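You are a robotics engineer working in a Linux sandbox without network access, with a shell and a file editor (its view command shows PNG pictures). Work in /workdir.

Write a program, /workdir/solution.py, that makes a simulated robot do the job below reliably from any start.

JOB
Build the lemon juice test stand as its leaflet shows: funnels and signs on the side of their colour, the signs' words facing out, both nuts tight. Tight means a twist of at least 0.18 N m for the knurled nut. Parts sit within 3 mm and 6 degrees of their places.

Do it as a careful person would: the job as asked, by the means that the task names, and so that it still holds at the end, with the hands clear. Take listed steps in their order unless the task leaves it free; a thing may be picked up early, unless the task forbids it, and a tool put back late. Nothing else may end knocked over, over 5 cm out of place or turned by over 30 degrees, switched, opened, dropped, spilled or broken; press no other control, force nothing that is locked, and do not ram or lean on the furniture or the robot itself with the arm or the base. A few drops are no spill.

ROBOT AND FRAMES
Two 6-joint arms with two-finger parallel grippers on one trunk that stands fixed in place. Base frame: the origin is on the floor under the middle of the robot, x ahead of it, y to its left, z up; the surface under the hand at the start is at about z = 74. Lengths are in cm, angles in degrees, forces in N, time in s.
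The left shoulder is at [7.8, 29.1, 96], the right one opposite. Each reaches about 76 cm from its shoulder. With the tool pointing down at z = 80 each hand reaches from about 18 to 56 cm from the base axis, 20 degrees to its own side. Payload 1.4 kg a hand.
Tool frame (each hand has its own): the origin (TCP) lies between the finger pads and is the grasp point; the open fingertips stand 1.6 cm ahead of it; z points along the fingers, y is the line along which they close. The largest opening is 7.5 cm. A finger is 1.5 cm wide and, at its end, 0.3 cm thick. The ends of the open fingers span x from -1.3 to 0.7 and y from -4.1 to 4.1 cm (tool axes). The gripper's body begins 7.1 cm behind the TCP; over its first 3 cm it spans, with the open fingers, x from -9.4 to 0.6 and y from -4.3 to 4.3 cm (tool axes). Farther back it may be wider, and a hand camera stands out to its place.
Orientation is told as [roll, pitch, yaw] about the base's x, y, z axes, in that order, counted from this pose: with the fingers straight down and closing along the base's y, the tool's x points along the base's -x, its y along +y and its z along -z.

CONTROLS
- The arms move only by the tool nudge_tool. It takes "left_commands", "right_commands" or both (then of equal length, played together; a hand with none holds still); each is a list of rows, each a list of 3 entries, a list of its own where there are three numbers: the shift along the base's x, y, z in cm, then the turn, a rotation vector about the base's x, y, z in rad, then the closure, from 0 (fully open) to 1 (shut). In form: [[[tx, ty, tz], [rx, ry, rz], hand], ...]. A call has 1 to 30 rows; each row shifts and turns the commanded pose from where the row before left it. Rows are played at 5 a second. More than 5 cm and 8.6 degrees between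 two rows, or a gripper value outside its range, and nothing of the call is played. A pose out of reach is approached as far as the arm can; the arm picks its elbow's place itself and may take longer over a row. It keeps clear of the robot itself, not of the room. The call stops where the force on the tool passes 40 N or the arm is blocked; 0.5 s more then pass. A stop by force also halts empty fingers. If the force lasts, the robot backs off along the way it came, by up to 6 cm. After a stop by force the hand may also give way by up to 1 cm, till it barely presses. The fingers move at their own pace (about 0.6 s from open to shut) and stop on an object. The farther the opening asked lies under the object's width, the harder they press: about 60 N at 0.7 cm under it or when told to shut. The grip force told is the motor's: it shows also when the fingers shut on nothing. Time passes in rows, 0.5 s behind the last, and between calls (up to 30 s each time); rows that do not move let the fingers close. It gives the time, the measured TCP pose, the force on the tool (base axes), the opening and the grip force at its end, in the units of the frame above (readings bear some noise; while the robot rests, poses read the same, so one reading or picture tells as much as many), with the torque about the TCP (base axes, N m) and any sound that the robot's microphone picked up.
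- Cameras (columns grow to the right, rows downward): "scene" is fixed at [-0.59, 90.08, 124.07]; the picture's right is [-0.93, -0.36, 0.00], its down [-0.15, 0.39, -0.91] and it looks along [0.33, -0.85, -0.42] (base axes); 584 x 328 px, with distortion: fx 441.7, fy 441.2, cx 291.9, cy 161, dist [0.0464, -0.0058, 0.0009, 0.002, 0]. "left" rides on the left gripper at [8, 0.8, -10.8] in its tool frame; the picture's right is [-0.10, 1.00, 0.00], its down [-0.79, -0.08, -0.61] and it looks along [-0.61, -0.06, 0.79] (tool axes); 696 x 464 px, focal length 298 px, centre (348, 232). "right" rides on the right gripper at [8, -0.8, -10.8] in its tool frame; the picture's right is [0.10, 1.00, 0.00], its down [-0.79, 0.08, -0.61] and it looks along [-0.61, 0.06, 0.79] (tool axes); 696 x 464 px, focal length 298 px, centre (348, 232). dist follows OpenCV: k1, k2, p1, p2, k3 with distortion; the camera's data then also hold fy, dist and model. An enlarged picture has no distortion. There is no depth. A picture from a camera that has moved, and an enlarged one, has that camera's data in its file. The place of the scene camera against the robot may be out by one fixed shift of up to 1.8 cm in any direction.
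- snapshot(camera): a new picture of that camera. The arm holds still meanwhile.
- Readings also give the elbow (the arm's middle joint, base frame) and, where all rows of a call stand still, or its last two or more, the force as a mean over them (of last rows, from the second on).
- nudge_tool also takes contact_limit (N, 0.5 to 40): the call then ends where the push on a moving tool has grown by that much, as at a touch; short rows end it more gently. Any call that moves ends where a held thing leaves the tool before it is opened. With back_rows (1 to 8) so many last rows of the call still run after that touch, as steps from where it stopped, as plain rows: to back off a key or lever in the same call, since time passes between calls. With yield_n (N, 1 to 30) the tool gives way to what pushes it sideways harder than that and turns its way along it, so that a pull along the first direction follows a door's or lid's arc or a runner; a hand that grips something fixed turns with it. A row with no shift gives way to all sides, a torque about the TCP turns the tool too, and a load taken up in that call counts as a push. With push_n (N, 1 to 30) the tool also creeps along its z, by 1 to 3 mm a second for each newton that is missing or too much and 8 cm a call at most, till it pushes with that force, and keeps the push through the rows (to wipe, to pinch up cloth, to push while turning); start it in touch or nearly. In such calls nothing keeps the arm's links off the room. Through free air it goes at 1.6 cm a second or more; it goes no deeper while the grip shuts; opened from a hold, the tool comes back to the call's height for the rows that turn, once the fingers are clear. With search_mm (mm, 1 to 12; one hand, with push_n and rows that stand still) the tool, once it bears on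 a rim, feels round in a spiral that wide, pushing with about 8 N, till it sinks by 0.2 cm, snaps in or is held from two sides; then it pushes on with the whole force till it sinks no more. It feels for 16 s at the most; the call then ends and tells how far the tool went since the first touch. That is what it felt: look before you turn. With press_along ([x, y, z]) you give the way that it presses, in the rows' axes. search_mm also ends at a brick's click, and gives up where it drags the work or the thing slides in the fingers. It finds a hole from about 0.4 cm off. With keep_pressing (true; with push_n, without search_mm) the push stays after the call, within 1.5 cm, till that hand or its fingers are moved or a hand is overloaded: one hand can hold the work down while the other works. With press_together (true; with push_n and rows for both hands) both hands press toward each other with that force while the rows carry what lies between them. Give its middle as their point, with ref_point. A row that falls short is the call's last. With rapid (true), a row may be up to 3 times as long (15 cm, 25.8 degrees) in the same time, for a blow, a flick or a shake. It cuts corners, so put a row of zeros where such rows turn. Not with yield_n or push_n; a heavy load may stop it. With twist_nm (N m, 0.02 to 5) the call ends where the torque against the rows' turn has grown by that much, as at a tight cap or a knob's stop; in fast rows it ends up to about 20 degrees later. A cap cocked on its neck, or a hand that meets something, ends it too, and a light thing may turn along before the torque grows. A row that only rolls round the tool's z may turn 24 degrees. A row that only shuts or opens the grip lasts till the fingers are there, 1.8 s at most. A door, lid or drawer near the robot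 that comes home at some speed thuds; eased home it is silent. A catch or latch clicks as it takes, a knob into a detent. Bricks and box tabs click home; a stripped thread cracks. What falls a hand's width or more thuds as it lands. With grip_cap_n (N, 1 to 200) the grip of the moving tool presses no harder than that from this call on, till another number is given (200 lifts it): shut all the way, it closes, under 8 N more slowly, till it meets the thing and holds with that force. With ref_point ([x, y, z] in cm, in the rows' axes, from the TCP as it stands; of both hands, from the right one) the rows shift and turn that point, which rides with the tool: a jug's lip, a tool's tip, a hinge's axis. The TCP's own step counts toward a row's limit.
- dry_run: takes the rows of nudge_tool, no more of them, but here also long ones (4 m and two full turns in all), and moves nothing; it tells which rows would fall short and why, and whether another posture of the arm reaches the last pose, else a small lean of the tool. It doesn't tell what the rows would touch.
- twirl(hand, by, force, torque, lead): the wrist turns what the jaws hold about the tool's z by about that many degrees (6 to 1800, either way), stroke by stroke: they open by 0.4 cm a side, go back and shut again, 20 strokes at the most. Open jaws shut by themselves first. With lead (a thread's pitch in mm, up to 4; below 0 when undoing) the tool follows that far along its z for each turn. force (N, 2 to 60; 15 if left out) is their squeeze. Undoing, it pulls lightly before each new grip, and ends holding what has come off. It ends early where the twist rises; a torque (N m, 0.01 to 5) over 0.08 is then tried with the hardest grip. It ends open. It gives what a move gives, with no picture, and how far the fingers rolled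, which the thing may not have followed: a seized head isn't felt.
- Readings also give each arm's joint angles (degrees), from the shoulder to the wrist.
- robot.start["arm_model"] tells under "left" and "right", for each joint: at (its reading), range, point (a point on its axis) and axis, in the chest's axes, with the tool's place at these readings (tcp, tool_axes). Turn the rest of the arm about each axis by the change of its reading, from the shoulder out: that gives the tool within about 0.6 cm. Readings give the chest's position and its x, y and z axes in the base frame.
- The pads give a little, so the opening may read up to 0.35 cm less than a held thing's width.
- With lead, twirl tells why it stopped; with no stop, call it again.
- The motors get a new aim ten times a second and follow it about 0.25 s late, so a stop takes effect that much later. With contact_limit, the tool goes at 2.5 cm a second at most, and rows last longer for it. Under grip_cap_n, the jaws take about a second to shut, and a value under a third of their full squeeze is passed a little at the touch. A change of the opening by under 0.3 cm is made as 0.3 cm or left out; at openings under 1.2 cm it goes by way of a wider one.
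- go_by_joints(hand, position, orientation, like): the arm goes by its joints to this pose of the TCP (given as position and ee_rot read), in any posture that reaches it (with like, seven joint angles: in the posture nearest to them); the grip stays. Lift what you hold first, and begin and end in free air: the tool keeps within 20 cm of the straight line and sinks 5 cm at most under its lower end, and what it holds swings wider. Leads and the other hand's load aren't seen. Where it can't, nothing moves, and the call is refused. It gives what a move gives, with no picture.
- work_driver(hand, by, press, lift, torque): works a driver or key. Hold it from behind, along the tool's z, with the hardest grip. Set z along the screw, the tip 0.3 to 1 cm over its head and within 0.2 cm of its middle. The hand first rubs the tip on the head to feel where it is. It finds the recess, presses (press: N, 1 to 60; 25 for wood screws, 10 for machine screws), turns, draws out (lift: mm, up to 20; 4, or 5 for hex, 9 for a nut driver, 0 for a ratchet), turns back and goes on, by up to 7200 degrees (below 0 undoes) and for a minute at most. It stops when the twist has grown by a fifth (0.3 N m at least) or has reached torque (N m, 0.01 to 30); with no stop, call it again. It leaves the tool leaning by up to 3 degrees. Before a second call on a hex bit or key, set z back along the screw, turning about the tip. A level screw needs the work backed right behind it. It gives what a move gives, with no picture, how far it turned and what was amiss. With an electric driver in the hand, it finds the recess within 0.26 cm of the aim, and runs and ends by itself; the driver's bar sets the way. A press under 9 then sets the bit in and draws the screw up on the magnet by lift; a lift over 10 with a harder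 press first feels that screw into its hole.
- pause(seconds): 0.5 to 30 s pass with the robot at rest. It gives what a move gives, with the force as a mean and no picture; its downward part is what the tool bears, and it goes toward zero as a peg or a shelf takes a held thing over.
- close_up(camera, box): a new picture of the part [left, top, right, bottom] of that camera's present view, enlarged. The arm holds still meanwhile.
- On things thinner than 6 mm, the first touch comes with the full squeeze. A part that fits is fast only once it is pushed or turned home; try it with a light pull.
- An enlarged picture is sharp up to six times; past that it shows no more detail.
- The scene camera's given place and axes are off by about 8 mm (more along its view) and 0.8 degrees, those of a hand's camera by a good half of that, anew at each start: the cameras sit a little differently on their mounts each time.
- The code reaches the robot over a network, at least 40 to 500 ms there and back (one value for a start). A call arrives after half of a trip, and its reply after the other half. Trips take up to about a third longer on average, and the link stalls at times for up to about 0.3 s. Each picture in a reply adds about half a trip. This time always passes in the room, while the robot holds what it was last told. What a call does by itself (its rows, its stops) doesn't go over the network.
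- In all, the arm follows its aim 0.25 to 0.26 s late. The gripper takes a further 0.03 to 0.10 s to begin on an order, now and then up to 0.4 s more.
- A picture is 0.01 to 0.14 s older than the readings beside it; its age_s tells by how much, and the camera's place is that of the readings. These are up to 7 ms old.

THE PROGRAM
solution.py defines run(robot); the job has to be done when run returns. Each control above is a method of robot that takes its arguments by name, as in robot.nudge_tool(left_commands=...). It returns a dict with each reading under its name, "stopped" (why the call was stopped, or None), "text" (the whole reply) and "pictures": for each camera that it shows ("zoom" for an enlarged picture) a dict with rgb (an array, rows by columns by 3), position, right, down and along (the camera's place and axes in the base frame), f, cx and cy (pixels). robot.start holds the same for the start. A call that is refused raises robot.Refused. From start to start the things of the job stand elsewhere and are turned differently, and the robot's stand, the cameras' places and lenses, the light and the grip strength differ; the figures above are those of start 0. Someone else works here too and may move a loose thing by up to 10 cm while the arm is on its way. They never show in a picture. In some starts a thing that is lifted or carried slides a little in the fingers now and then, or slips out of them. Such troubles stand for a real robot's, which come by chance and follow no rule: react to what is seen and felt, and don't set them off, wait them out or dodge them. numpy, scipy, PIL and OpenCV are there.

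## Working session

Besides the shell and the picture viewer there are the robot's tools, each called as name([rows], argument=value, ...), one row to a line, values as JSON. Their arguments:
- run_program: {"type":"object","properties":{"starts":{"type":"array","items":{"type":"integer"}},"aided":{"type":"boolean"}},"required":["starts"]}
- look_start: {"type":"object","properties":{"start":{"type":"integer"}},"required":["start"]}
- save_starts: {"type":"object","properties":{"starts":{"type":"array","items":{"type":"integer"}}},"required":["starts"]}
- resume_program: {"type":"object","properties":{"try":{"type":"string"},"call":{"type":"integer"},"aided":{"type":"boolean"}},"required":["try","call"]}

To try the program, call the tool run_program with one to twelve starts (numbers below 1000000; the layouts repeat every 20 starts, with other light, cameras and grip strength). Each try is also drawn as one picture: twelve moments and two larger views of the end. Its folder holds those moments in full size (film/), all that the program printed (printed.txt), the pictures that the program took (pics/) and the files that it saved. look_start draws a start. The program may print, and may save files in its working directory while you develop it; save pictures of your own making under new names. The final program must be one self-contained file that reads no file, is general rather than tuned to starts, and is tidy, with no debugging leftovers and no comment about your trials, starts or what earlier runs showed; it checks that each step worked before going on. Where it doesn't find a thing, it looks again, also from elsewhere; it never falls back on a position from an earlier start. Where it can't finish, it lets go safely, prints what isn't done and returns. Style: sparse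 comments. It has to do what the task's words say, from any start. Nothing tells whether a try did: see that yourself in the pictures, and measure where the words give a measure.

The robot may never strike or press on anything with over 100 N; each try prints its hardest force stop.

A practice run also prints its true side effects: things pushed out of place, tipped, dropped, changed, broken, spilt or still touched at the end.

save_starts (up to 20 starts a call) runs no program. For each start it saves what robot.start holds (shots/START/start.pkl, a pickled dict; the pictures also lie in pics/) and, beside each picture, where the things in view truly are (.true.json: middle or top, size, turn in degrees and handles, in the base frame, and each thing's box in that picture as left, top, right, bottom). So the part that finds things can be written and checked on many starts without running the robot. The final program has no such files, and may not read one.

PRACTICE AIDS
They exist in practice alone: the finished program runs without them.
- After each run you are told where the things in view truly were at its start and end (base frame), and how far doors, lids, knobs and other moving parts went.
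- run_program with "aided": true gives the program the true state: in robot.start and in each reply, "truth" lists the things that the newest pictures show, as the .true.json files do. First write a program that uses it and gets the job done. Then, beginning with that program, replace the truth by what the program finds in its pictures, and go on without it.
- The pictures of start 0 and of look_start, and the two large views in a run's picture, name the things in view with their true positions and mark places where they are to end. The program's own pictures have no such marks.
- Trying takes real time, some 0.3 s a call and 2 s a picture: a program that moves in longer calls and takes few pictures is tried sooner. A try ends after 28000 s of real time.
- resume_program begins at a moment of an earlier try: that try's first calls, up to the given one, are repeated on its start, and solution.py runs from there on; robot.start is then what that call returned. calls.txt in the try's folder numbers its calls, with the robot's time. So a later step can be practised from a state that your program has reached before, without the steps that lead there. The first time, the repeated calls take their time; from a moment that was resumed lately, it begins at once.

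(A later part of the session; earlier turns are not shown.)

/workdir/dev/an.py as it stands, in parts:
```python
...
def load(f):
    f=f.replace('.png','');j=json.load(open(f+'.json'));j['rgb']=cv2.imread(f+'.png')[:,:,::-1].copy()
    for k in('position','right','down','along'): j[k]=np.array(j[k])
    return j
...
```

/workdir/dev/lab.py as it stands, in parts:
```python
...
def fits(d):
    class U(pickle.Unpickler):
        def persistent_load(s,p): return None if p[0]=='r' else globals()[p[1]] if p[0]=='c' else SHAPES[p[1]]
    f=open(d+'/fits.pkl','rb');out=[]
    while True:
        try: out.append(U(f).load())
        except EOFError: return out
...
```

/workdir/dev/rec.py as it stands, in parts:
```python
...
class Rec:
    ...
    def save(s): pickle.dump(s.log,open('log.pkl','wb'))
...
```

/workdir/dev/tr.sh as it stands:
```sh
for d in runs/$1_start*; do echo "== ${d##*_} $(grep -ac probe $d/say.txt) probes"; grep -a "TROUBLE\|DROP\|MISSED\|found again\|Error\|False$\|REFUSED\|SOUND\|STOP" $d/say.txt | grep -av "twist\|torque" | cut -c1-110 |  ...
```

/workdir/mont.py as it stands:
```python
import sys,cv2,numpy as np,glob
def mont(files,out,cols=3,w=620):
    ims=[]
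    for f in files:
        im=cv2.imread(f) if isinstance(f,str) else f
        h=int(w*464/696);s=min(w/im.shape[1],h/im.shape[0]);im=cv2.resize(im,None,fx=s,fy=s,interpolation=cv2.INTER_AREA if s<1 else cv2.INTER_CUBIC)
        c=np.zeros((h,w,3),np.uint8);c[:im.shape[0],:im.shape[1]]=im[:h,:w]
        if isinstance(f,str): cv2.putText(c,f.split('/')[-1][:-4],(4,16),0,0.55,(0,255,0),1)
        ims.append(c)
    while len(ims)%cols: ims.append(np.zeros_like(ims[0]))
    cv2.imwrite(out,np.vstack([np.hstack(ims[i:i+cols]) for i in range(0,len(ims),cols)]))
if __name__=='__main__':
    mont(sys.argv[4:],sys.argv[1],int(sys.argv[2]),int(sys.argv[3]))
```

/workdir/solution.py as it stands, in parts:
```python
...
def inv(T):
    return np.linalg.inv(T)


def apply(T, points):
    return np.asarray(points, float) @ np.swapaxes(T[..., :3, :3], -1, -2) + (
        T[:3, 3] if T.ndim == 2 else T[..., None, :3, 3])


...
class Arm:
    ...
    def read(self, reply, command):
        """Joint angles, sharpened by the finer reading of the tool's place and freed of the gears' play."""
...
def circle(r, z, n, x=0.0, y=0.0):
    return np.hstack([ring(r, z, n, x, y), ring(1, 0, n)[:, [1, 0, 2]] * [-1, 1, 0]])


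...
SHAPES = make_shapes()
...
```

```bash
cd /workdir && sh dev/tr.sh 069 | cut -c1-170 | head -70; grep -n "TRUE" runs/069_start251/say.txt | grep -i "blue funnel" | grep -o "^[0-9]*:\|('blue funnel[^)]*)" | paste - - | tail -12; grep -n -B8 "CENTRE" runs/069_start181/say.txt | tail -12 | cut -c1-160;  grep -n "cone \[" runs/069_start181/say.txt runs/069_start178/say.txt| tail -12
```

```text
== start176 15 probes
      1     TROUBLE the sieve is not where it was
      1     found again sieve 1.21 [ 34.41 -30.9   75.41] 0
== start177 17 probes
== start178 16 probes
== start179 15 probes
      1     TROUBLE the red funnel has not stayed where it was put
      1     found again red funnel 1.16 [ 36.93 -23.06  76.66] 0
== start180 16 probes
      1     TROUBLE the fingers missed the bridge
      1     TROUBLE the blue funnel is not where it was
      1     found again blue funnel 1.36 [ 67.   -36.82  76.56] 0
== start181 15 probes
      1     TROUBLE the red funnel is not where it was
      1     found again red funnel 1.02 [ 57.92 -22.89  76.64] 0
== start182 15 probes
      1     TROUBLE the glass is not where it was
      1     found again glass 1.22 [56.91 45.04 77.84] 0
== start183 15 probes
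== start186 18 probes
      1    STOP 335 stopped in row 8 (right hand): the held thing left the tool; the commanded pose is now the measure
      1     DROP bridge [34.03 -4.87 77.73]
      1     TROUBLE the bridge has slipped out
      1     found again bridge 1.2 [34.12 -5.15 74.67] 0
      1    STOP 550 stopped in row 7 (left hand): the held thing left the tool; the commanded pose is now the measured
      1     DROP nut [29.58 18.18 76.2 ]
      1     TROUBLE the nut has slipped out
      1     found again nut 1.24 [29.25 18.19 75.  ] 0
== start187 26 probes
      1     TROUBLE the blue funnel can't be made out
== start191 17 probes
      1    STOP 645 stopped in row 7 (right hand): the held thing left the tool; the commanded pose is now the measure
      1     DROP nut [35.23  5.54 77.1 ]
      1     TROUBLE the nut has slipped out
      1     found again nut 1.3 [35.41  5.47 74.88] 0
      1     TROUBLE the sieve is not where it was
      1     found again sieve 1.33 [44.48 -4.26 75.6 ] 0
== start251 15 probes
      1    STOP 160 stopped in row 6 (left hand): the arm was blocked; the commanded pose is now the measured one
      1     TROUBLE the blue funnel is not where it was
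      1     found again blue funnel 1.21 [ 71.61 -44.16  76.47] 0
      1     TROUBLE the bridge can't be made out
561:	('blue funnel', [71.3, -45.9, 76.7], 121.0, 0)
565:	('blue funnel', [71.3, -45.9, 76.7], 121.0, 0)
703:	('blue funnel', [71.3, -45.9, 76.7], 121.0, 0)
760:	('blue funnel', [57.3, -6.3, 87.9], 77.0, 1)
764:	('blue funnel', [57.2, -6.3, 87.9], 77.0, 0)
874:	('blue funnel', [57.2, -6.3, 87.9], 76.0, 0)
880:	('blue funnel', [57.2, -6.3, 87.9], 76.0, 0)
911:	('blue funnel', [57.1, -6.3, 87.9], 76.0, 0)
744-    base sieve 0.8 0.72 60 [ 0.12  0.11 -0.02 -0.04 -0.    0.  ]
745:    CENTRE 2 0.78 0.66 72 [ 0.07 -0.  ] [ 0.09  0.01  0.01  0.15  0.05 -0.25]
--
769-     trim 6 [-0.03 -0.03 -0.55 -0.11  0.56  0.27]
770-    probe 2.8 [-0.06 -0.02  2.44 -0.59  0.32 -0.32]
771-    wiggle [-0.37 -0.17  1.09 -1.66  1.64 -0.16]
772-    down [-0.27 -0.09  0.14 -1.26  1.04  0.31]
773-    held cone 0.82 0.82 66 [-0.    0.   -0.    0.03  0.04  0.03] 
774-    base sieve 0.87 0.84 65 [-0.22 -0.02  0.01  0.07 -0.39 -0.01]
775-    seen [-0.05 -0.07  0.12 -1.37  1.43  0.28] 0.0
776-    TRUE [('reamer cone', [45.5, -9.2, 92.7], -87.0, 1), ('reamer cone', [44.7, 0.9, 92.8], 94.0, 2)]
777:    CENTRE 0 0.29 0.28 6 [-0.  0.] [ 0.    0.    0.   -0.01 -0.01  0.08]
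runs/069_start181/say.txt:759:1774.1 842 cone [('seat', 'right', 28, [45.85,  0.46]))]
runs/069_start181/say.txt:762:1790.3 847 cone [('seat', 'right', 28, [45.85,  0.46]))]
runs/069_start181/say.txt:795:    TURN cone [ 0.45  0.09 -0.01] 0.2
runs/069_start181/say.txt:799:    TURN cone [ 0.52  0.59 -0.2 ] 0.0
runs/069_start178/say.txt:585:1585.7 765 cone [('pick', 'right', 28, [ 27.85, -15.28])), ('seat', 'right', 28, [49.38, -2.97]))]
runs/069_start178/say.txt:592:1604.7 774 cone [('seat', 'right', 28, [49.38, -2.97]))]
runs/069_start178/say.txt:595:1618.9 778 cone [('seat', 'right', 28, [49.38, -2.97]))]
runs/069_start178/say.txt:616:1656.9 798 cone [('pick', 'right', 42, [ 46.21, -30.95])), ('seat', 'right', 42, [49.41,  7.51]))]
runs/069_start178/say.txt:623:1675.5 807 cone [('seat', 'right', 42, [49.41,  7.51]))]
runs/069_start178/say.txt:626:1692.4 812 cone [('seat', 'right', 41, [49.41,  7.51]))]
runs/069_start178/say.txt:658:    TURN cone [-0.57 -0.55 -0.17] 0.2
runs/069_start178/say.txt:662:    TURN cone [-0.83 -0.03 -0.48] 0.2
```

```bash
cd /workdir && for r in 181 178; do tail -n 14 runs/069_start$r/calls.txt | cut -c1-100; ls runs/069_start$r/p*.png | sort -V | tail -9; done
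```

```text
868 1833.0 s nudge_tool
869 1833.2 s close_up
870 1834.0 s snapshot
871 1835.0 s nudge_tool
872 1836.2 s nudge_tool
873 1838.7 s nudge_tool
874 1838.9 s close_up
875 1843.2 s nudge_tool
876 1843.4 s snapshot
877 1847.1 s nudge_tool
878 1847.3 s snapshot
879 1850.4 s nudge_tool
880 1850.6 s snapshot
881 1860.2 s nudge_tool
runs/069_start181/p846.png
runs/069_start181/p851.png
runs/069_start181/p857.png
runs/069_start181/p869.png
runs/069_start181/p870.png
runs/069_start181/p874.png
runs/069_start181/p876.png
runs/069_start181/p878.png
runs/069_start181/p880.png
826 1728.2 s close_up
827 1728.9 s snapshot
828 1730.2 s nudge_tool
829 1731.4 s nudge_tool
830 1734.1 s nudge_tool
831 1734.4 s close_up
832 1740.2 s nudge_tool
833 1744.9 s nudge_tool
834 1745.2 s snapshot
835 1750.1 s nudge_tool
836 1750.4 s snapshot
837 1753.4 s nudge_tool
838 1753.7 s snapshot
839 1764.2 s nudge_tool
runs/069_start178/p811.png
runs/069_start178/p816.png
runs/069_start178/p821.png
runs/069_start178/p826.png
runs/069_start178/p827.png
runs/069_start178/p831.png
runs/069_start178/p834.png
runs/069_start178/p836.png
runs/069_start178/p838.png
```

```bash
cd /workdir && python3 -c "
from PIL import Image
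a=[Image.open(f).convert('RGB').resize((696,464)) for f in ('runs/069_start181/p870.png','runs/069_start178/p827.png')]
m=Image.new('RGB',(1392,464));[m.paste(x,(696*i,0)) for i,x in enumerate(a)];m.save('v/centre.png')"; awk '/ sieve \[/{p=1} p' runs/069_start187/say.txt | cut -c1-190 | grep -v "^     trim\|held sieve" | head -120
```

```text
2042.2 989 sieve [('pick', 'right', 42, [ 40.37, -18.69])), ('seat', 'right', 42, [57.75, -0.4 ]))]
    see sieve 0.79 0.62 151 [-0.03  0.02 -0.06 -0.14  0.22  0.66]
    came [-0.09 -0.07 -0.16 -0.15  0.16 -0.15]
    width 1.22
2058.6 997 sieve [('seat', 'right', 42, [57.75, -0.4 ]))]
    base red funnel 0.87 0.7 73 [ 0.03 -0.07  0.02 -0.25  0.1  -0.05]
    came [-0.18 -0.19  1.4  -0.34  0.32  0.19]
    base red funnel 0.86 0.78 72 [ 0.03 -0.03 -0.04  0.02 -0.04  0.06]
    lifted -0.24 0.1
    probe 1.0 [ 0.    0.01  0.17 -0.88  0.71  0.07]
    down [ 0.05  0.08  0.1  -0.72  0.47  0.13]
    base red funnel 0.47 0.38 47 [ 0.05  0.15  0.1  -0.13  0.07 -0.47]
    seen [-0.01 -0.07  0.01 -0.58  0.48  0.14] 0.0
    TRUE [('pip sieve', [57.5, -1.9, 91.2], -165.0, 1), ('pip sieve', [51.0, -34.0, 75.6], 165.0, 0)]
    see sieve 0.81 0.68 149 [-0.12 -0.03  0.05  0.32 -0.2   0.64]
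    see sieve 0.81 0.68 149 [-0.12 -0.03 -0.    0.32 -0.2   0.64]
    result [-0.09 -0.08 -0.03  0.09 -0.41 90.78] True
    TRUE [('pip sieve', [57.3, -1.9, 91.2], -166.0, 0), ('pip sieve', [51.0, -34.0, 75.6], 165.0, 0)]
CK 1025 sieve1 2105.4 1778 131
2105.4 1026 sieve [('pick', 'right', 49, [ 52.47, -32.71])), ('seat', 'right', 49, [54.78,  9.67]))]
    see sieve 0.79 0.45 149 [ -0.26   0.01  -0.11   0.12   0.13 -11.82]
2111.1 1028 sieve [('pick', 'right', 49, [ 52.2, -32.7])), ('seat', 'right', 49, [54.78,  9.67]))]
    see sieve 0.82 0.78 150 [ 0.13 -0.02 -0.01 -0.02 -0.14  0.29]
    came [-0.28  0.06 -0.15  0.1   0.55  0.03]
    width 1.26
2125.0 1037 sieve [('seat', 'right', 48, [54.78,  9.67]))]
    base blue funnel 0.76 0.12 89 [ 0.13  0.02  0.13 -0.02 -0.14  0.68]
    TROUBLE the blue funnel can't be made out
    see red funnel 0.69 0.54 70 [-0.3  -0.18  0.06  0.06 -0.18 -0.14]
    see red funnel 0.69 0.56 48 [ 0.03 -0.12 -0.04 -0.01 -0.06 -1.69]
    see red funnel 0.69 0.58 46 [-0.02 -0.11 -0.09 -0.06 -0.01 -1.05]
    TURN red funnel [-0.14 -1.69 -1.05] 1.5
    see blue funnel 0.84 0.62 151 [-0.11 -0.36 -0.07 -0.34  0.08  3.61]
    see blue funnel 0.84 0.56 151 [ 0.22 -0.14 -0.06 -0.13 -0.19  2.76]
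    see blue funnel 0.86 0.73 152 [ 0.15 -0.11 -0.08 -0.19 -0.06  3.08]
    TURN blue funnel [3.62 2.77 3.08] 3.4
    see sieve 0.83 0.68 155 [-0.24  0.01  0.18 -0.44 -0.05  0.08]
    see sieve 0.86 0.83 159 [-0.01  0.09  0.21 -0.13 -0.33 -1.07]
    see sieve 0.82 0.64 122 [-0.1  -0.03  0.12 -0.17 -0.09 -0.96]
    TURN sieve [ 0.08 -1.07 -0.96] 0.8
    see blue funnel 0.86 0.73 152 [ 0.15 -0.11 -0.08 -0.19 -0.07 -0.  ]
    CHECK blue funnel True 0.86 0.73 152 29
    see sieve 0.86 0.83 159 [-0.02  0.09  0.21 -0.13 -0.33 -0.1 ]
    CHECK sieve True 0.86 0.83 159 31
    see nut 0.76 0.7 81 [ 0.07  0.05  0.07 -0.02 -0.01 -0.  ]
    CHECK nut True 0.76 0.7 81 37
    see nut 0.84 0.75 85 [ 0.08  0.12  0.03  0.03  0.13 -0.  ]
    CHECK nut True 0.84 0.75 85 28
    REOPEN funnel on the blue side [ 0.07  0.29 -0.03  0.11 -0.85  6.49]
CK 1047 sieve-1 2158.1 1814 138
2158.1 1048 sieve [('seat', 'right', 48, [40.5,  0. ]))]
    set [ 0.09  0.07 -0.14  0.17 -0.19 -0.04]
    see sieve 0.8 0.65 150 [ 0.08  0.05 -0.12  0.34 -0.05  0.52]
    see sieve 0.8 0.63 150 [ 0.08  0.05  0.07  0.35 -0.05  0.57]
2184.5 1057 blue funnel [('pick', 'left', 35, [54.77,  9.7 ])), ('seat', 'left', 35, [54.7 ,  9.41]))]
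    see blue funnel 0.77 0.6 145 [ 0.05 -0.02  0.03  0.16  0.03 -0.34]
    came [-0.18  0.02 -0.15  0.23  0.57  0.06]
    width 1.32
    held blue funnel 0.8 0.73 90 [-0.08 -0.13 -0.01  0.55 -0.17  0.79] 
    held blue funnel 0.74 0.67 108 [-0.   -0.   -0.    0.03 -0.06 -0.05] 
2209.5 1069 blue funnel [('seat', 'left', 34, [54.7 ,  9.41]))]
    held blue funnel 0.76 0.69 107 [ 0.    0.    0.01 -0.    0.07 -0.04] 
    base bridge 0.85 0.61 214 [-0.08  0.21  0.16 -0.44 -0.8  -0.35]
    came [ 0.04  0.17  2.92  0.07 -0.05  0.07]
    held blue funnel 0.76 0.71 106 [ 0.    0.01  0.   -0.06  0.03 -0.06] 
    base bridge 0.85 0.73 205 [-0.01 -0.04 -0.03 -0.07 -0.04 -0.05]
    probe 2.4 [-0.    0.05  1.73  0.01  1.    0.08]
    down [ 0.14 -0.05  0.05 -0.2   0.64  0.08]
    held blue funnel 0.78 0.74 90 [ 0.    0.02  0.   -0.05  0.04 -0.14] 
    base bridge 0.87 0.67 156 [ 0.02 -0.03  0.01  0.   -0.1  -0.07]
    seen [ 0.1  -0.    0.04 -0.25  0.76  0.29] 0.0
    TRUE [('funnel bridge', [55.8, 3.0, 87.0], -75.0, 0), ('blue funnel', [53.5, 7.8, 88.0], -75.0, 1), ('red funnel', [56.3, -2.2, 87.9], -74.0, 0)]
    see blue funnel 0.75 0.6 138 [ 0.05  0.09  0.02 -0.07 -0.26 -0.19]
    see blue funnel 0.75 0.6 138 [ 0.04  0.08 -0.06 -0.07 -0.26 -0.19]
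    result [ 0.19  0.04 -0.05  0.08 -0.18  0.09] True
    TRUE [('funnel bridge', [55.8, 3.0, 87.0], -75.0, 0), ('blue funnel', [53.6, 7.8, 87.9], -75.0, 0), ('red funnel', [56.3, -2.2, 87.9], -74.0, 0)]
CK 1094 funnel-1 2244.9 1870 142
2244.9 1095 sieve [('pick', 'left', 35, [40.71,  0.13])), ('seat', 'left', 35, [54.87,  9.6 ]))]
    see sieve 0.8 0.76 155 [-0.   -0.17  0.03 -0.7   0.28 -1.37]
    came [-0.2   0.08 -0.03  0.24  0.14 -0.34]
    width 1.24
2263.3 1105 sieve [('seat', 'left', 34, [54.87,  9.6 ]))]
    base blue funnel 0.88 0.64 69 [-0.14 -0.01 -0.04  0.06 -0.03 -0.37]
    came [-0.01  0.09  1.17  0.1   0.36  0.03]
    base blue funnel 0.88 0.75 60 [ 0.04  0.06  0.02 -0.02  0.07  0.09]
    lifted 0.04 0.69
    probe 1.0 [0.   0.05 0.33 0.53 0.6  0.12]
    down [0.13 0.01 0.14 0.46 0.14 0.02]
    base blue funnel 0.6 0.24 25 [ 0.12  0.03  0.07  0.01  0.09 -0.31]
    seen [ 0.13  0.02  0.14  0.52  0.17 -0.  ] 0.0
    TRUE [('pip sieve', [57.4, -1.9, 91.2], -166.0, 1), ('pip sieve', [54.8, 8.1, 91.2], -74.0, 1)]
    see sieve 0.81 0.76 155 [-0.1  -0.04  0.12 -0.12 -0.38 -0.03]
    see sieve 0.81 0.76 155 [-0.1  -0.05  0.03 -0.12 -0.37 -0.03]
    result [  0.01  -0.02   0.13  -0.59   0.18 179.91] True
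    TRUE [('pip sieve', [57.3, -1.9, 91.2], -166.0, 0), ('pip sieve', [54.6, 8.1, 91.2], -74.0, 0)]
CK 1127 sieve-1 2303.1 1912 144
2303.1 1128 cone [('pick', 'left', 42, [ 26.87, -26.72])), ('seat', 'left', 42, [57.78, -0.4 ]))]
    see cone 0.9 0.84 120 [-0.29 -0.1   0.34 -0.41  0.68 -3.23]
    came [-0.11 -0.15 -0.01 -0.28  0.22 -0.41]
    width 4.7
    held cone 0.89 0.77 113 [-0.07 -0.02 -0.02  0.58 -1.07 -0.71] 
    held cone 0.9 0.85 113 [-0.01 -0.01  0.    0.09 -0.14 -0.04] 
2324.2 1139 cone [('seat', 'left', 41, [57.78, -0.4 ]))]
    held cone 0.89 0.77 113 [ 0.    0.   -0.01 -0.02 -0.08 -0.  ] 
    socket [0.26 0.24 0.98]
2341.5 1144 cone [('seat', 'left', 41, [57.78, -0.4 ]))]
    held cone 0.91 0.8 113 [ 0.    0.01 -0.   -0.13  0.1  -0.01] 
    base sieve 0.86 0.82 93 [-0.06  0.11  0.22 -0.99  0.05  0.17]
    came [-0.16  0.05  3.1  -0.14  0.45  0.22]
    held cone 0.91 0.88 113 [ 0.   -0.   -0.    0.02  0.03  0.  ] 
    base sieve 0.88 0.83 92 [-0.06 -0.07 -0.03  0.   -0.06  0.03]
    probe 2.8 [-0.16  0.14  2.11  0.05  1.19  0.13]
    down [-0.2   0.19  0.11 -0.1   1.04  0.12]
    held cone 0.93 0.91 64 [ 0.   -0.   -0.    0.    0.05 -0.01] 
    base sieve 0.91 0.85 78 [-0.13  0.12  0.03 -0.01 -0.04  0.  ]
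    seen [-0.08  0.08  0.08 -0.07  1.14  0.13] 0.0
    TRUE [('reamer cone', [57.2, -1.8, 92.8], -165.0, 1), ('reamer cone', [36.8, -44.2, 76.7], -48.0, 0)]
    CENTRE 0 0.91 0.88 33 [-0.05 -0.17] [-0.06 -0.2  -0.04 -0.47 -0.1   0.13]
    TRUE [('funnel bridge', [55.8, 3.0, 87.0], -75.0, 0), ('blue funnel', [53.6, 7.9, 87.9], -76.0, 0), ('pip sieve', [57.1, -1.8, 91.2], -165.0, 0), ('red funnel', [56.3, -2.2, 87.9], -73.0
    led [-0.04  0.02  0.26 -0.61 -0.2  -0.37]
```

View /workdir/v/centre.png

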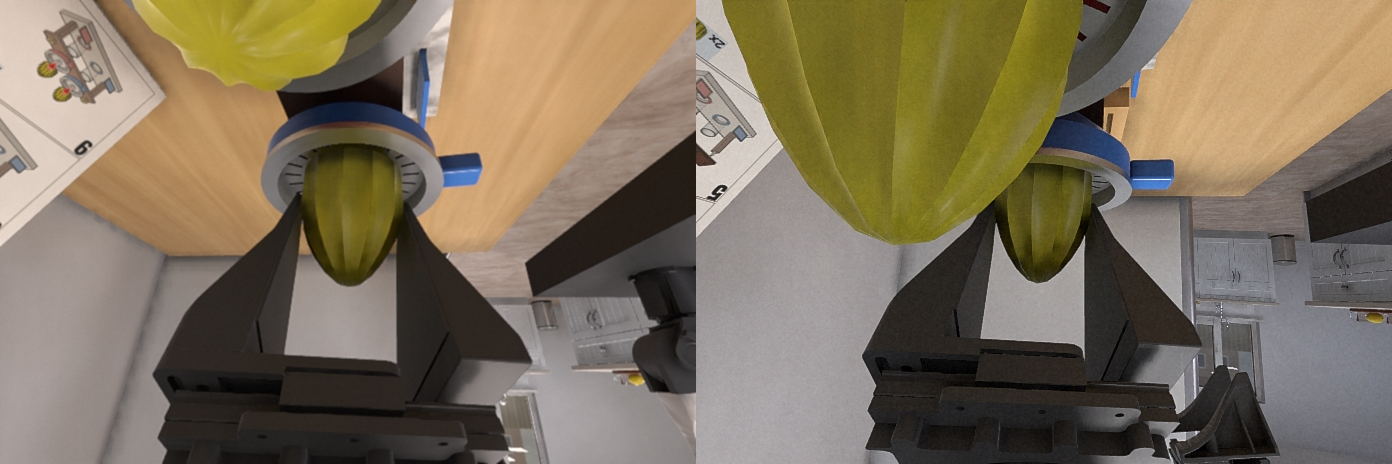

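```bash
cd /workdir && grep -n "CK \|probe\|result" runs/069_start187/say.txt | cut -c1-110 | head -62; grep -n "TRUE" runs/069_start187/say.txt | grep "blue funnel', \[53" | grep -o "^[0-9]*:\|('blue funnel[^)]*)" | paste - - | head -6
```

```text
26:CK 46 survey 100.7 217 33
64:    probe 1.0 [ 0.03 -0.09  1.01  0.04 -0.88  0.23]
77:    probe 1.0 [-0.08 -0.02  0.76 -1.09 -0.18  0.08]
89:    probe 1.0 [ 0.07 -0.17  0.99 -1.34  0.31 -0.08]
102:    probe 1.0 [ 0.02  0.1   0.75 -0.16 -0.53 -0.28]
111:    result [-0.02  0.    0.06  0.61  0.2  -0.09] True
113:CK 165 sign1 345.7 409 47
130:    probe 1.0 [ 0.04  0.11  0.83 -0.1  -0.27  0.31]
140:    result [ 0.19 -0.01  0.   -0.25  0.39 -0.33] True
142:CK 200 sign-1 399.0 451 50
161:    probe 0.7 [ 0.09 -0.06  0.26 -0.92 -0.07 -0.31]
169:    result [-0.02  0.05  0.21  0.19  0.92 89.54] True
171:CK 241 glass1 466.9 503 53
189:    probe 0.7 [-0.07  0.01  0.19 -0.02 -0.01  0.42]
197:    result [ 0.   -0.08 -0.03 -0.09 -0.01 45.38] True
199:CK 271 glass-1 514.9 541 56
228:    probe 1.6 [ 0.08 -0.02  1.52 -0.13 -0.11  0.02]
237:    result [  0.25  -0.06  -0.12  -0.35   0.13 -90.92] True
239:CK 329 post1 618.7 614 61
255:    probe 1.6 [ 0.08  0.08  1.3  -1.    0.23  0.48]
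264:    result [ 0.18  0.03 -0.05  0.05 -0.01  0.25] True
266:CK 361 post-1 671.8 656 64
295:    probe 2.2 [-0.12  0.14  1.56  0.24  0.25 -0.07]
303:    result [ -0.02  -0.13   0.07  -0.12   1.02 179.74] True
305:CK 417 bridge0 767.8 735 71
322:    probe 0.4 [-0.11  0.02  0.15 -0.01  0.05 -0.11]
330:    result [ 0.11  0.04  0.03 -0.5   0.02 29.98] True
441:CK 641 nut1 1335.2 1168 105
457:    probe 0.4 [-0.01  0.13  0.05 -1.84  0.83 -0.77]
465:    result [-0.24  0.06  0.06  0.14  0.61 29.28] True
538:CK 794 nut-1 1744.2 1485 112
556:    probe 2.4 [-0.05 -0.02  1.92  0.13  1.38  0.19]
564:    result [ 0.11  0.12 -0.08  0.02 -0.35  1.92] True
566:CK 831 funnel1 1811.7 1534 116
583:    probe 2.4 [ 0.04 -0.    2.46  1.03  1.1  -0.03]
594:    probe 2.4 [ 0.01 -0.18  2.49 -0.98 -0.62 -0.01]
606:    probe 2.4 [ 0.11  0.09  2.5   0.36  0.67 -0.15]
619:    probe 2.4 [ 0.   -0.    2.46 -0.85 -0.46 -0.08]
632:    probe 2.4 [ 0.03 -0.12  2.58 -0.35 -1.03 -0.03]
644:    probe 2.4 [ 0.03 -0.07  2.49 -0.28  0.46  0.99]
657:    probe 2.4 [-0.03 -0.05  2.45 -0.69  0.33 -0.9 ]
669:    probe 2.4 [-0.12  0.1   1.86 -0.65  0.76  0.21]
677:    result [ 0.07  0.29 -0.03  0.08 -0.83  3.41] True
679:CK 988 funnel-1 2042.2 1734 129
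697:    probe 1.0 [ 0.    0.01  0.17 -0.88  0.71  0.07]
705:    result [-0.09 -0.08 -0.03  0.09 -0.41 90.78] True
707:CK 1025 sieve1 2105.4 1778 131
734:    CHECK blue funnel True 0.86 0.73 152 29
736:    CHECK sieve True 0.86 0.83 159 31
738:    CHECK nut True 0.76 0.7 81 37
740:    CHECK nut True 0.84 0.75 85 28
742:CK 1047 sieve-1 2158.1 1814 138
763:    probe 2.4 [-0.    0.05  1.73  0.01  1.    0.08]
771:    result [ 0.19  0.04 -0.05  0.08 -0.18  0.09] True
773:CK 1094 funnel-1 2244.9 1870 142
791:    probe 1.0 [0.   0.05 0.33 0.53 0.6  0.12]
799:    result [  0.01  -0.02   0.13  -0.59   0.18 179.91] True
801:CK 1127 sieve-1 2303.1 1912 144
820:    probe 2.8 [-0.16  0.14  2.11  0.05  1.19  0.13]
846:    result [ 0.   -0.07  0.09  0.19  0.92 89.93] True
848:CK 1185 cone1 2408.9 2004 149
868:    probe 2.8 [ 0.06  0.04  2.66 -0.08  0.09 -0.42]
588:	('blue funnel', [53.7, 7.3, 90.4], -68.0, 4)
599:	('blue funnel', [53.5, 7.3, 90.3], -68.0, 0)
611:	('blue funnel', [53.8, 7.4, 90.3], -68.0, 1)
625:	('blue funnel', [53.4, 7.7, 88.0], -68.0, 1)
637:	('blue funnel', [53.6, 7.2, 90.3], -68.0, 2)
649:	('blue funnel', [53.6, 7.3, 90.3], -68.0, 2)
```

```bash
cd /workdir && grep -n -B12 -A8 "STOP 160" runs/069_start251/say.txt | cut -c1-170; grep -n -B6 -A3 "bridge can't" runs/069_start251/say.txt | cut -c1-170; grep -n -B8 -A6 "missed the bridge" runs/069_start180/say.txt | cut -c1-170;  grep -n -B10 -A3 "has not stayed" runs/069_start179/say.txt | cut -c1-170
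```

```text
95-    offered 0.96 0.93 90 [-0.47  0.17 -0.19  0.69  0.79 -1.96]
96-    came [ 0.   -0.04  0.37 -0.57 -0.53 -0.23]
97-    offered 0.98 0.96 89 [-0.1  -0.05  0.07  0.07  0.02  0.01]
98-    came [ 0.07 -0.04  0.03 -0.11 -0.02 -0.33]
99-    offered 0.97 0.93 86 [ 0.04 -0.01 -0.03 -0.04  0.04 -0.09]
100-    came [ 0.   -0.01  0.09 -0.55 -0.15 -0.11]
101-    width 5.51
102-    held blue sign 0.98 0.96 91 [ 0.29  0.01 -0.17 -0.2   1.01 -0.01] 
103-369.1 152 blue sign [('seat', 'left', 57, [ 59.86, -11.02]))]
104-    held blue sign 0.97 0.93 91 [-0.01 -0.    0.02 -0.03 -0.73 -0.06] 
105-    base slab 0.81 0.61 188 [ 0.22 -0.33  0.31 -0.44 -0.34  0.14]
106-    came [-0.34  0.1   0.95  0.44  0.62 -0.59]
107:   STOP 160 stopped in row 6 (left hand): the arm was blocked; the commanded pose is now the measured one
108-   RESET []
109-    lifted -0.05 1.3
110-     trim 2 [-0.13  0.18 -1.64  0.37  0.49  0.13]
111-    held blue sign 0.97 0.96 91 [-0.   -0.   -0.   -0.   -0.01 -0.  ] 
112-    base slab 0.82 0.63 139 [-0.17  0.1  -0.23  0.25  0.14  0.03]
113-     trim 1 [-0.31  0.3  -2.07  0.75  0.76  0.17]
114-    lifted -0.04 0.23
115-     trim 3 [-0.08  0.05 -0.4  -0.16 -0.08  0.07]
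720-    width 0.29
721-    held blue funnel 0.62 0.44 97 [-0.12 -0.27 -0.1   1.54 -1.17 -2.16] 
722-    held blue funnel 0.59 0.45 96 [-0.01  0.01  0.02 -0.05 -0.2   0.04] 
723-1864.9 841 blue funnel [('seat', 'right', 62, [55.69, -4.32]))]
724-    held blue funnel 0.52 0.33 97 [-0.01 -0.    0.02 -0.01 -0.16  0.03] 
725-    base bridge 0.46 0.12 170 [-0.27  0.01 -0.29 -0.14  0.39  0.31]
726:    TROUBLE the bridge can't be made out
727-    see red funnel 0.84 0.57 98 [-0.27 -0.34 -0.29 -0.28  0.26  2.21]
728-    see red funnel 0.79 0.7 144 [-0.13 -0.05 -0.16 -0.22  0.1   0.95]
729-    see red funnel 0.78 0.74 161 [ 0.1   0.07 -0.17 -0.35  0.03  0.24]
28-93.1 47 bridge [('pick', 'left', 0, [29.62,  4.61])), ('seat', 'left', 0, [29.5,  3.5]))]
29-    see bridge 0.88 0.82 221 [-0.05 -0.21  0.09 -0.47  0.06 -0.15]
30-    came [ 0.52 -0.36 -0.88 -0.58 -0.74 -0.1 ]
31-     trim 3 [ 0.28 -0.15 -0.91 -0.01 -0.25 -0.05]
32-    sank [ 0.37 -0.15 -0.83 -0.09 -0.36 -0.07]
33-    sank [ 0.35 -0.14 -0.84 -0.06 -0.34 -0.07]
34-    width 0.0
35-   RESET ["left hand out of reach, approached as far as the arm can: row 1 (row 1: the arm can't take that pose from this posture; short by 0.0 cm and 3.0 degrees)"]
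36:    TROUBLE the fingers missed the bridge
37-146.1 62 bridge [('pick', 'right', 0, [29.57,  4.4 ])), ('seat', 'right', 0, [ 46. , -38.5]))]
38-    see bridge 0.88 0.72 219 [0.08 0.38 0.02 0.52 0.15 0.32]
39-    came [ 0.23  0.4  -0.87  0.91 -0.31  0.2 ]
40-     trim 2 [-0.22 -0.34 -0.84 -0.98  0.64  0.22]
41-    sank [ 0.14  0.07  0.23  0.23 -0.36  0.2 ]
42-    width 6.94
506-     trim 1 [ 0.01  0.01 -0.22  0.12  0.32  0.03]
507-    sank [0.11 0.03 0.04 0.21 0.05 0.07]
508-    width 0.34
509-    held red funnel 0.73 0.38 141 [ 0.06 -0.04 -0.21  0.36 -0.38 -0.16] 
510-    held red funnel 0.7 0.31 141 [ 0.   -0.   -0.01 -0.04  0.02 -0.18] 
511-1630.7 724 red funnel [('table', 'right', 28, [ 37.5, -23. ])), ('pick', 'right', 35, [ 37.5, -23. ])), ('seat', 'right', 35, [56.74,  1.25]))]
512-    held red funnel 0.68 0.17 141 [ 0.01  0.01  0.01 -0.11  0.04  0.08] 
513-    set [-0.25 -0.07 -0.05 -0.13  0.36  0.09]
514-    see red funnel 0.7 0.05 149 [-0.35 -0.16 -0.07 -0.36  0.15 -0.99]
515-    see red funnel 0.7 0.06 150 [-0.35 -0.17 -0.02 -0.39  0.16  0.61]
516:    TROUBLE the red funnel has not stayed where it was put
517-    see red funnel 0.59 0.17 457 [-0.23 -0.01 -0.15  0.16  0.5  -1.95]
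518-      like 0.8 0.21 1.05 [ 37.06 -23.06  76.5 ] 1
519-    see red funnel 0.36 0.27 248 [ 0.98 -0.26  1.23  0.05  0.19  0.28]
```

```bash
cd /workdir && sed -n 566,600p runs/069_start187/say.txt | cut -c1-230; sed -n 660,679p runs/069_start187/say.txt | cut -c1-230; ls runs/069_start187/p*.png | sort -V | awk -F'/p' '{n=$2+0; if (n>830 && n<870 || n>975 && n<990) printf "%s ", $2}'
```

```text
CK 831 funnel1 1811.7 1534 116
1811.7 832 blue funnel [('pick', 'right', 63, [ 77.02, -32.93])), ('seat', 'right', 63, [54.65,  9.48]))]
    see blue funnel 0.71 0.57 200 [-0.15 -0.1  -0.14 -0.16 -0.13 -2.99]
    came [ 0.03 -0.03  0.17  0.16 -0.61 -0.3 ]
     trim 0 [ 0.03 -0.05  0.23  0.19 -0.66 -0.3 ]
    width 0.38
    held blue funnel 0.56 0.51 130 [-0.    0.13  0.09 -1.17 -2.5   1.27] 
    held blue funnel 0.58 0.52 131 [-0.02 -0.    0.02  0.01 -0.34  0.07] 
1829.3 840 blue funnel [('seat', 'right', 60, [54.65,  9.48]))]
    held blue funnel 0.56 0.47 131 [ 0.02 -0.04  0.06  0.61 -0.03 -0.19] 
    base bridge 0.8 0.64 114 [ 0.04 -0.09  0.03  0.04  0.21 -0.17]
    came [ 0.14 -0.23  2.72  0.08  0.06 -0.26]
     trim 2 [-0.06 -0.   -0.41 -0.72 -0.1  -0.51]
    held blue funnel 0.56 0.52 118 [ 0.01 -0.02  0.01  0.1   0.01 -0.12] 
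    base bridge 0.81 0.61 66 [-0.05 -0.01 -0.11 -0.21 -0.06 -0.07]
     trim 3 [-0.09 -0.04 -0.73 -1.34 -0.48 -0.13]
     trim 1 [-0.06 -0.03 -0.43 -1.25 -0.89  0.  ]
    probe 2.4 [ 0.04 -0.    2.46  1.03  1.1  -0.03]
    wiggle [ 0.18 -0.06  2.41  1.02  0.75 -0.06]
    held blue funnel 0.57 0.41 106 [-0.13  0.14 -0.11 -0.97 -0.3   1.89] SLID
    base bridge 0.87 0.84 20 [-0.04  0.01  0.05  0.1   0.03  0.07]
    seen [ 0.08 -0.03  2.52  2.19  2.46 -0.23] 0.0
    TRUE [('funnel bridge', [55.7, 3.0, 87.0], -75.0, 0), ('blue funnel', [53.7, 7.3, 90.4], -68.0, 4), ('red funnel', [56.2, -2.3, 87.9], -73.0, 0)]
    came [-0.02 -0.09  2.86 -0.08  0.12 -0.31]
     trim 2 [-0.01  0.01 -0.52 -0.02  0.24  0.02]
    held blue funnel 0.61 0.6 122 [ 0.02 -0.03  0.04  0.21 -0.18 -0.29] 
    base bridge 0.86 0.8 88 [ 0.01 -0.04 -0.08  0.01  0.02 -0.  ]
     trim 6 [-0.11 -0.08 -0.47  0.71  0.9   0.06]
    probe 2.4 [ 0.01 -0.18  2.49 -0.98 -0.62 -0.01]
    wiggle [ 0.1  -0.18  2.43 -1.02 -0.91 -0.  ]
    held blue funnel 0.58 0.5 111 [-0.03  0.04 -0.02 -0.22  0.06  0.35] 
    base bridge 0.92 0.92 58 [0.03 0.02 0.06 0.04 0.05 0.09]
    seen [ 0.03 -0.18  2.4  -0.92 -0.57 -0.09] -0.25
    TRUE [('funnel bridge', [55.7, 3.0, 87.0], -75.0, 0), ('blue funnel', [53.5, 7.3, 90.3], -68.0, 0), ('red funnel', [56.2, -2.3, 87.9], -73.0, 0)]
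    came [ 0.01 -0.16  3.45 -0.16 -0.04  0.25]
    base bridge 0.92 0.91 62 [0.   0.02 0.08 0.11 0.05 0.09]
    seen [-0.   -0.08  2.48 -0.08  1.36 -1.06] -0.09
    TRUE [('funnel bridge', [55.7, 3.0, 87.0], -75.0, 0), ('blue funnel', [53.6, 7.4, 90.4], -70.0, 3), ('red funnel', [56.2, -2.3, 87.9], -73.0, 0)]
    came [ 0.05  0.01  3.27  0.11 -0.31  0.09]
     trim 0 [-0.14 -0.04 -0.86 -0.15  0.46 -0.07]
    held blue funnel 0.62 0.56 123 [ 0.02  0.01 -0.02 -0.07  0.12  0.  ] 
    base bridge 0.86 0.7 100 [ 0.03 -0.04 -0.1  -0.02  0.02  0.01]
     trim 2 [-0.13 -0.05 -1.08 -0.16  0.53 -0.14]
     trim 2 [-0.02  0.03 -0.19  0.43 -0.22 -0.01]
    probe 2.4 [-0.12  0.1   1.86 -0.65  0.76  0.21]
    down [ 0.05  0.19  0.14 -0.3   0.39 -0.3 ]
    held blue funnel 0.29 0.55 3 [ 0.   -0.   -0.   -0.    0.01 -0.01] 
    base bridge 0.81 0.51 134 [ 0.05 -0.01  0.04 -0.03  0.05  0.02]
    seen [ 0.    0.21  0.1  -0.27  0.34 -0.32] -0.18
    TRUE [('funnel bridge', [55.8, 3.0, 87.0], -75.0, 0), ('blue funnel', [53.7, 7.7, 87.9], -68.0, 1), ('red funnel', [56.3, -2.3, 87.9], -73.0, 0)]
    see blue funnel 0.76 0.46 149 [ 0.01  0.04 -0.14  0.41  0.03  3.67]
    see blue funnel 0.76 0.45 149 [ 0.01  0.04 -0.    0.41  0.03  3.65]
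    result [ 0.07  0.29 -0.03  0.08 -0.83  3.41] True
    TRUE [('funnel bridge', [55.8, 3.0, 87.0], -75.0, 0), ('blue funnel', [53.7, 7.7, 87.9], -68.0, 0), ('red funnel', [56.3, -2.3, 87.9], -73.0, 0)]
CK 988 funnel-1 2042.2 1734 129
831.png 833.png 837.png 839.png 843.png 844.png 849.png 850.png 860.png 861.png 867.png 868.png 983.png 984.png 988.png 
```

```bash
cd /workdir && cat > /tmp/vf.py <<'EOF'
import pickle,sys,glob
exec(open('/workdir/solution.py').read())
d=sys.argv[1];calls=[int(a) for a in sys.argv[2:]]
f=open(d+'/fits.pkl','rb');ims=[]
class U(pickle.Unpickler):
    def persistent_load(s,p): return None
R=[]
while True:
    try: R.append(U(f).load())
    except EOFError: break
for c in calls:
    r=[r for r in R if r['kind']=='funnel' and r['views'][-1]['call']==c][0];v=r['views'][-1]
    im=cv2.imread(f'{d}/p{c}.png');im=np.clip(255*(im/255.)**.6,0,255).astype(np.uint8)
    P=apply(inv(v['pose'])@r['pose'],SHAPES['funnel'].edges[:,:3]);u=P[:,:2]/P[:,2:]*v['f']+v['centre']
    for x,y in u: cv2.circle(im,(int(round(x)),int(round(y))),1,(0,255,255),-1)
    ims.append(cv2.resize(im,(696,464)))
cv2.imwrite('/workdir/v/f.png',np.vstack([np.hstack(ims[i:i+2]) for i in range(0,len(ims),2)]))
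EOF
python3 /tmp/vf.py runs/069_start187 833 839 850 988
```

```text
(no output)
```

View /workdir/v/f.png

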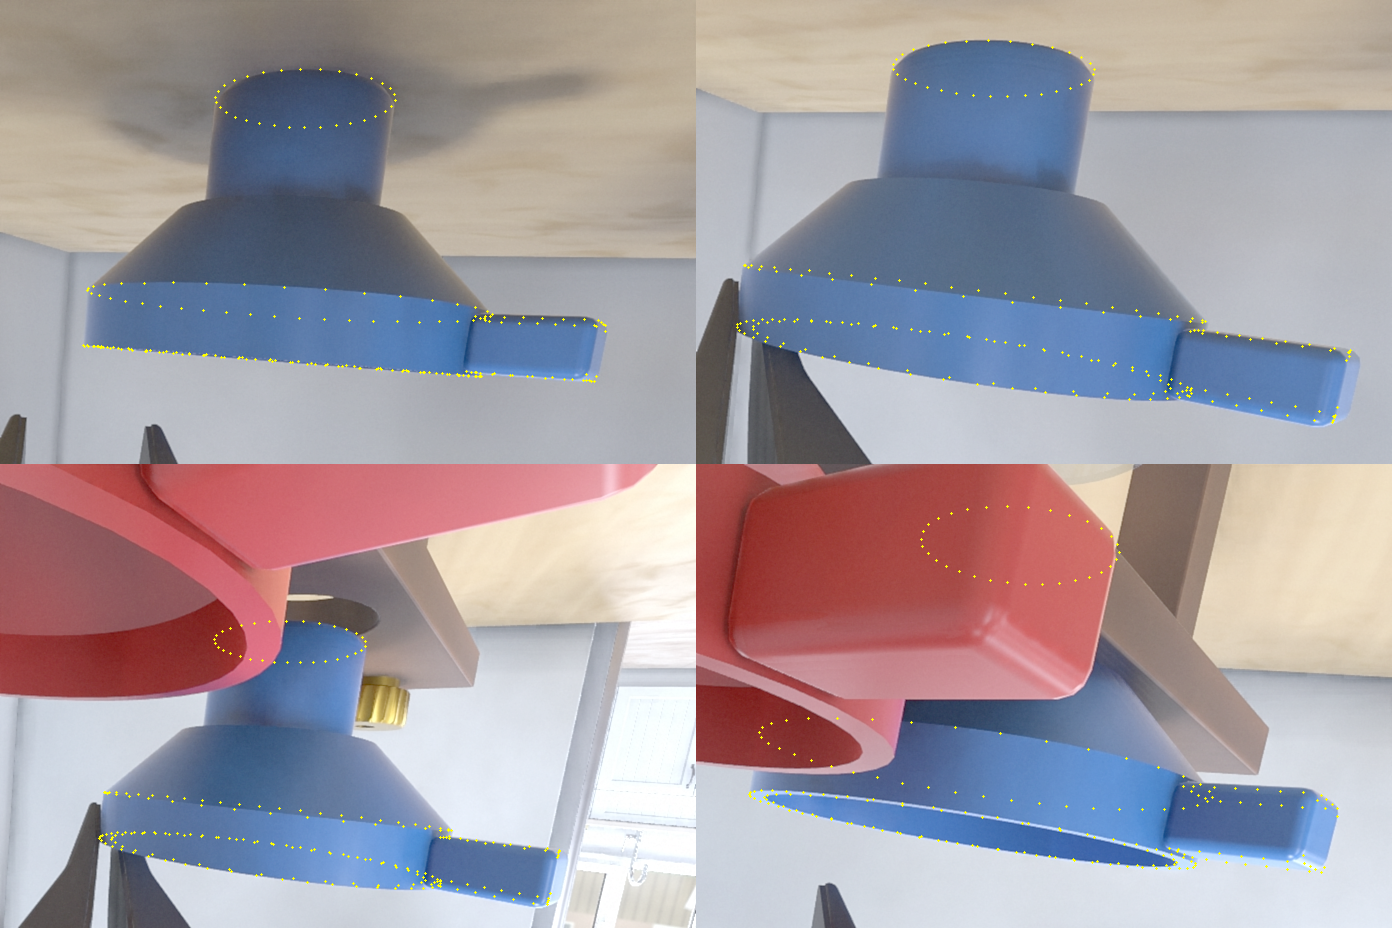

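```bash
cd /workdir && grep -l "fits.pkl" dev/*.py; sed -n 1,58p src/d_vision.py; f=$(grep -l "fits.pkl" dev/*.py | grep -v rec.py | head -1); echo $f; head -30 $f
```

```text
dev/lab.py
dev/rec.py
# ---------------------------------------------------------------- fitting shapes to pictures

def sample(image, uv):
    uv = np.asarray(uv, np.float32)
    flat = uv.reshape(-1, 2)
    padded = np.resize(flat, (-(-len(flat) // 1000), 1000, 2))
    out = cv2.remap(image, padded, None, cv2.INTER_LINEAR, borderMode=cv2.BORDER_REPLICATE)
    return out.reshape((-1,) + image.shape[2:])[:len(flat)].reshape(uv.shape[:-1] + image.shape[2:])


class Eye:
    """A hand's camera at some pose."""
    f, centre, size = 298.0, np.array([347.5, 231.5]), np.array([696, 464])

    def __init__(self, pose):
        self.set_pose(pose)

    def set_pose(self, pose):
        self.pose, self.inverse, self.eye = pose, inv(pose), pose[:3, 3]

    def project(self, points):
        p = apply(self.inverse, points)
        return p[..., :2] / np.maximum(p[..., 2:], 0.5) * self.f + self.centre

    def inside(self, uv, border=3):
        return ((uv > border) & (uv < self.size - 1 - border)).all(-1)

    def sees(self, points, solids, slack=-0.15):
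        seen = np.ones(len(points), bool)
        for solid, T in solids:
            back = inv(T)
            seen &= ~solid.hides(apply(back, self.eye), apply(back, points), -slack)
        return seen

    def scale(self, point):
        return self.f / norm(point - self.eye)


class View(Eye):
    """A picture of a hand's camera, with the place it was taken from."""

    def __init__(self, picture, arm, hands):
        super().__init__(arm.tool @ arm.camera_mount())
        self.rgb, self.size = picture["rgb"], np.array(picture["rgb"].shape[1::-1])
        self.f, self.centre = picture["f"], np.array([picture["cx"], picture["cy"]]) - 0.5
        self.arm, self.posture, self.hands = arm, arm.q, hands

    def smooth(self):
        return cv2.GaussianBlur(self.rgb.astype(np.float32), (0, 0), 0.7)


class Fit:
    """Finds the pose at which a shape's edges lie on the edges in some views.

    The pose may depart from the guess by spread @ z, with z of unit variance.
    """

    def __init__(self, shape, guess, spread, views, others=(), search=True):
dev/lab.py
import sys,glob,os,pickle,time
sys.path.insert(0,'/workdir')
for _f in sorted(glob.glob('/workdir/src/*.py')): exec(compile(open(_f).read(),_f,'exec'))
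from mont import mont
from lay import things
np.set_printoptions(precision=2,suppress=True,linewidth=200)
class Fake: pass
def rundir(n,s=None): return glob.glob(f'/workdir/runs/{int(n):03d}_start{"*" if s is None else s}')[0]
def survey_data(d,cal=True):
    r=Fake();r.start=pickle.load(open(d+'/log.pkl','rb'))[0][2];room=Room(r);A={a.name:a for a in room.arms};V=[]
    for p in pickle.load(open(d+'/views.pkl','rb')):
        a=A[p['arm']];a.q=a.command=p['posture'];V.append(View(p,a,[]))
    def repose():
        for v in V: T=v.arm.tool_at(v.posture);v.set_pose(T@v.arm.camera_mount());v.hands=hand_solids(T,7.5)
    repose()
    if os.path.exists(d+'/cal.pkl'): S,F=pickle.load(open(d+'/cal.pkl','rb'))
    else:
        S=[(i,v.inverse@f.pose) for i,v in enumerate(V[:18]) for f in [slab_in(v)] if f];F={a.name:fingers_in([v for v in V if v.arm is a]) for a in room.arms}
        pickle.dump((S,F),open(d+'/cal.pkl','wb'))
    S=[(V[i],T) for i,T in S];F={A[k]:f for k,f in F.items()}
    slab=calibrate(room.arms,S,F);repose()
    return room,V,S,F,slab
def overlay(view,shape,T,E=None,size=420,pad=15,col=(0,255,0)):
    if E is None:
        eye=apply(inv(T),view.eye);E=shape.outline(eye)
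        for s in shape.solids: E=E[~s.hides(eye,E[:,:3],-.04)]
    u=view.project(apply(T,E[:,:3]));lo=u.min(0)-pad;hi=u.max(0)+pad;k=min(size*1.5/(hi-lo)[0],size/(hi-lo)[1]);c=(lo+hi)/2
    o=np.array([size*.75,size/2])-c*k
    im=cv2.warpAffine((255*(view.rgb[:,:,::-1]/255.)**.75).astype(np.uint8),np.array([[k,0,o[0]],[0,k,o[1]]]),(int(size*1.5),size),flags=cv2.INTER_CUBIC)
    for p in u*k+o: cv2.circle(im,(int(p[0]*16),int(p[1]*16)),14,col,-1,cv2.LINE_AA,4)
```

```bash
cd /workdir && sed -n '31,80p' dev/lab.py; nproc
```

```text
    return im
KIND={'marble slab':'slab','funnel bridge':'bridge','square post':'post','test glass':'glass','knurled nut':'nut','pip sieve':'sieve','reamer cone':'cone','post holder':'rack'}
def true_parts(i,slab=None,T=None):
    out=[]
    for t in (T or things(i%20)):
        n=t['name'];k=KIND.get(n) or n.split()[1];P=standing(t['centre'][0],t['centre'][1],t['foot_top_z'][0],t['yaw'])
        if k=='funnel': P=P@shift(y=.95)
        out.append(Part(k,P,None if n in KIND else n.split()[0]))
    if slab is not None:
        D=slab@inv([p for p in out if p.kind=='slab'][0].pose)
        for p in out: p.pose=D@p.pose
    return out
import io
def fits(d):
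    class U(pickle.Unpickler):
        def persistent_load(s,p): return None if p[0]=='r' else globals()[p[1]] if p[0]=='c' else SHAPES[p[1]]
    f=open(d+'/fits.pkl','rb');out=[]
    while True:
        try: out.append(U(f).load())
        except EOFError: return out
def ck(d,call):
    class U(pickle.Unpickler):
        def persistent_load(s,p): return None if p[0]=='r' else globals()[p[1]] if p[0]=='c' else SHAPES[p[1]]
    return U(open(glob.glob(f'{d}/ck_{call:04d}_*')[0],'rb')).load()
def view_of(d,v):
    V=View.__new__(View);f=f'{d}/p{v["call"]}.png'
    V.rgb=cv2.imread(f)[:,:,::-1].copy();V.size=np.array(V.rgb.shape[1::-1]);V.f=v['f'];V.centre=v['centre'];V.set_pose(v['pose']);V.hands=[(Solid(c),T) for c,T in v['hands']];V.call=v['call'];return V
def refit(d,F,**k): return Fit(SHAPES[F['kind']],F['guess'],k.pop('spread',F['spread']),[view_of(d,v) for v in F['views']],[(Solid(c),T) for c,T in F['others']],**k)
def show(d,calls,out='v/a.png',cols=3,w=620):
    """pictures with the visible edge samples of all fits made on them"""
    FS=fits(d);ims=[]
    for c in calls:
        im=None
        for F in FS:
            for v in F['views']:
                if v['call']!=c: continue
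                V=view_of(d,v)
                if im is None: im=cv2.resize((255*(V.rgb[:,:,::-1]/255.)**.75).astype(np.uint8),None,fx=1.5,fy=1.5,interpolation=cv2.INTER_CUBIC)
                f=Fit.__new__(Fit);f.shape=SHAPES[F['kind']];f.views=[V];f.blockers=[[(Solid(c_),T) for c_,T in F['others']]+V.hands]
                E=f.samples(F['pose'])[0]
                for p in (V.project(apply(F['pose'],E[:,:3]))+.5)*1.5-.5: cv2.circle(im,(int(p[0]*16),int(p[1]*16)),30,(0,255,0) if F['match']>.3 else (255,0,255),-1,cv2.LINE_AA,4)
        if im is None: im=cv2.imread(f'{d}/p{c}.png')
        cv2.putText(im,str(c),(5,30),0,1,(0,255,255),2);ims.append(im)
    mont(ims,out,cols,w)
def dims(make,p0,recs,sig=.1,iters=5,widths=(.2,.15,.1,.07,.05),loose=1.):
    """recs: (dir, fit record). Joint Gauss-Newton on the shape's parameters and all poses."""
    names=list(p0);p=np.array([p0[n] for n in names],float);p_0=p.copy();mk=lambda p:make(**dict(zip(names,p)))
    D=[]
    for d,F in recs:
        f=Fit.__new__(Fit);f.views=[view_of(d,v) for v in F['views']][-1:];f.guess=F['pose'];f.spread=F['spread']*loose;f.images=[v.smooth() for v in f.views]
2
```

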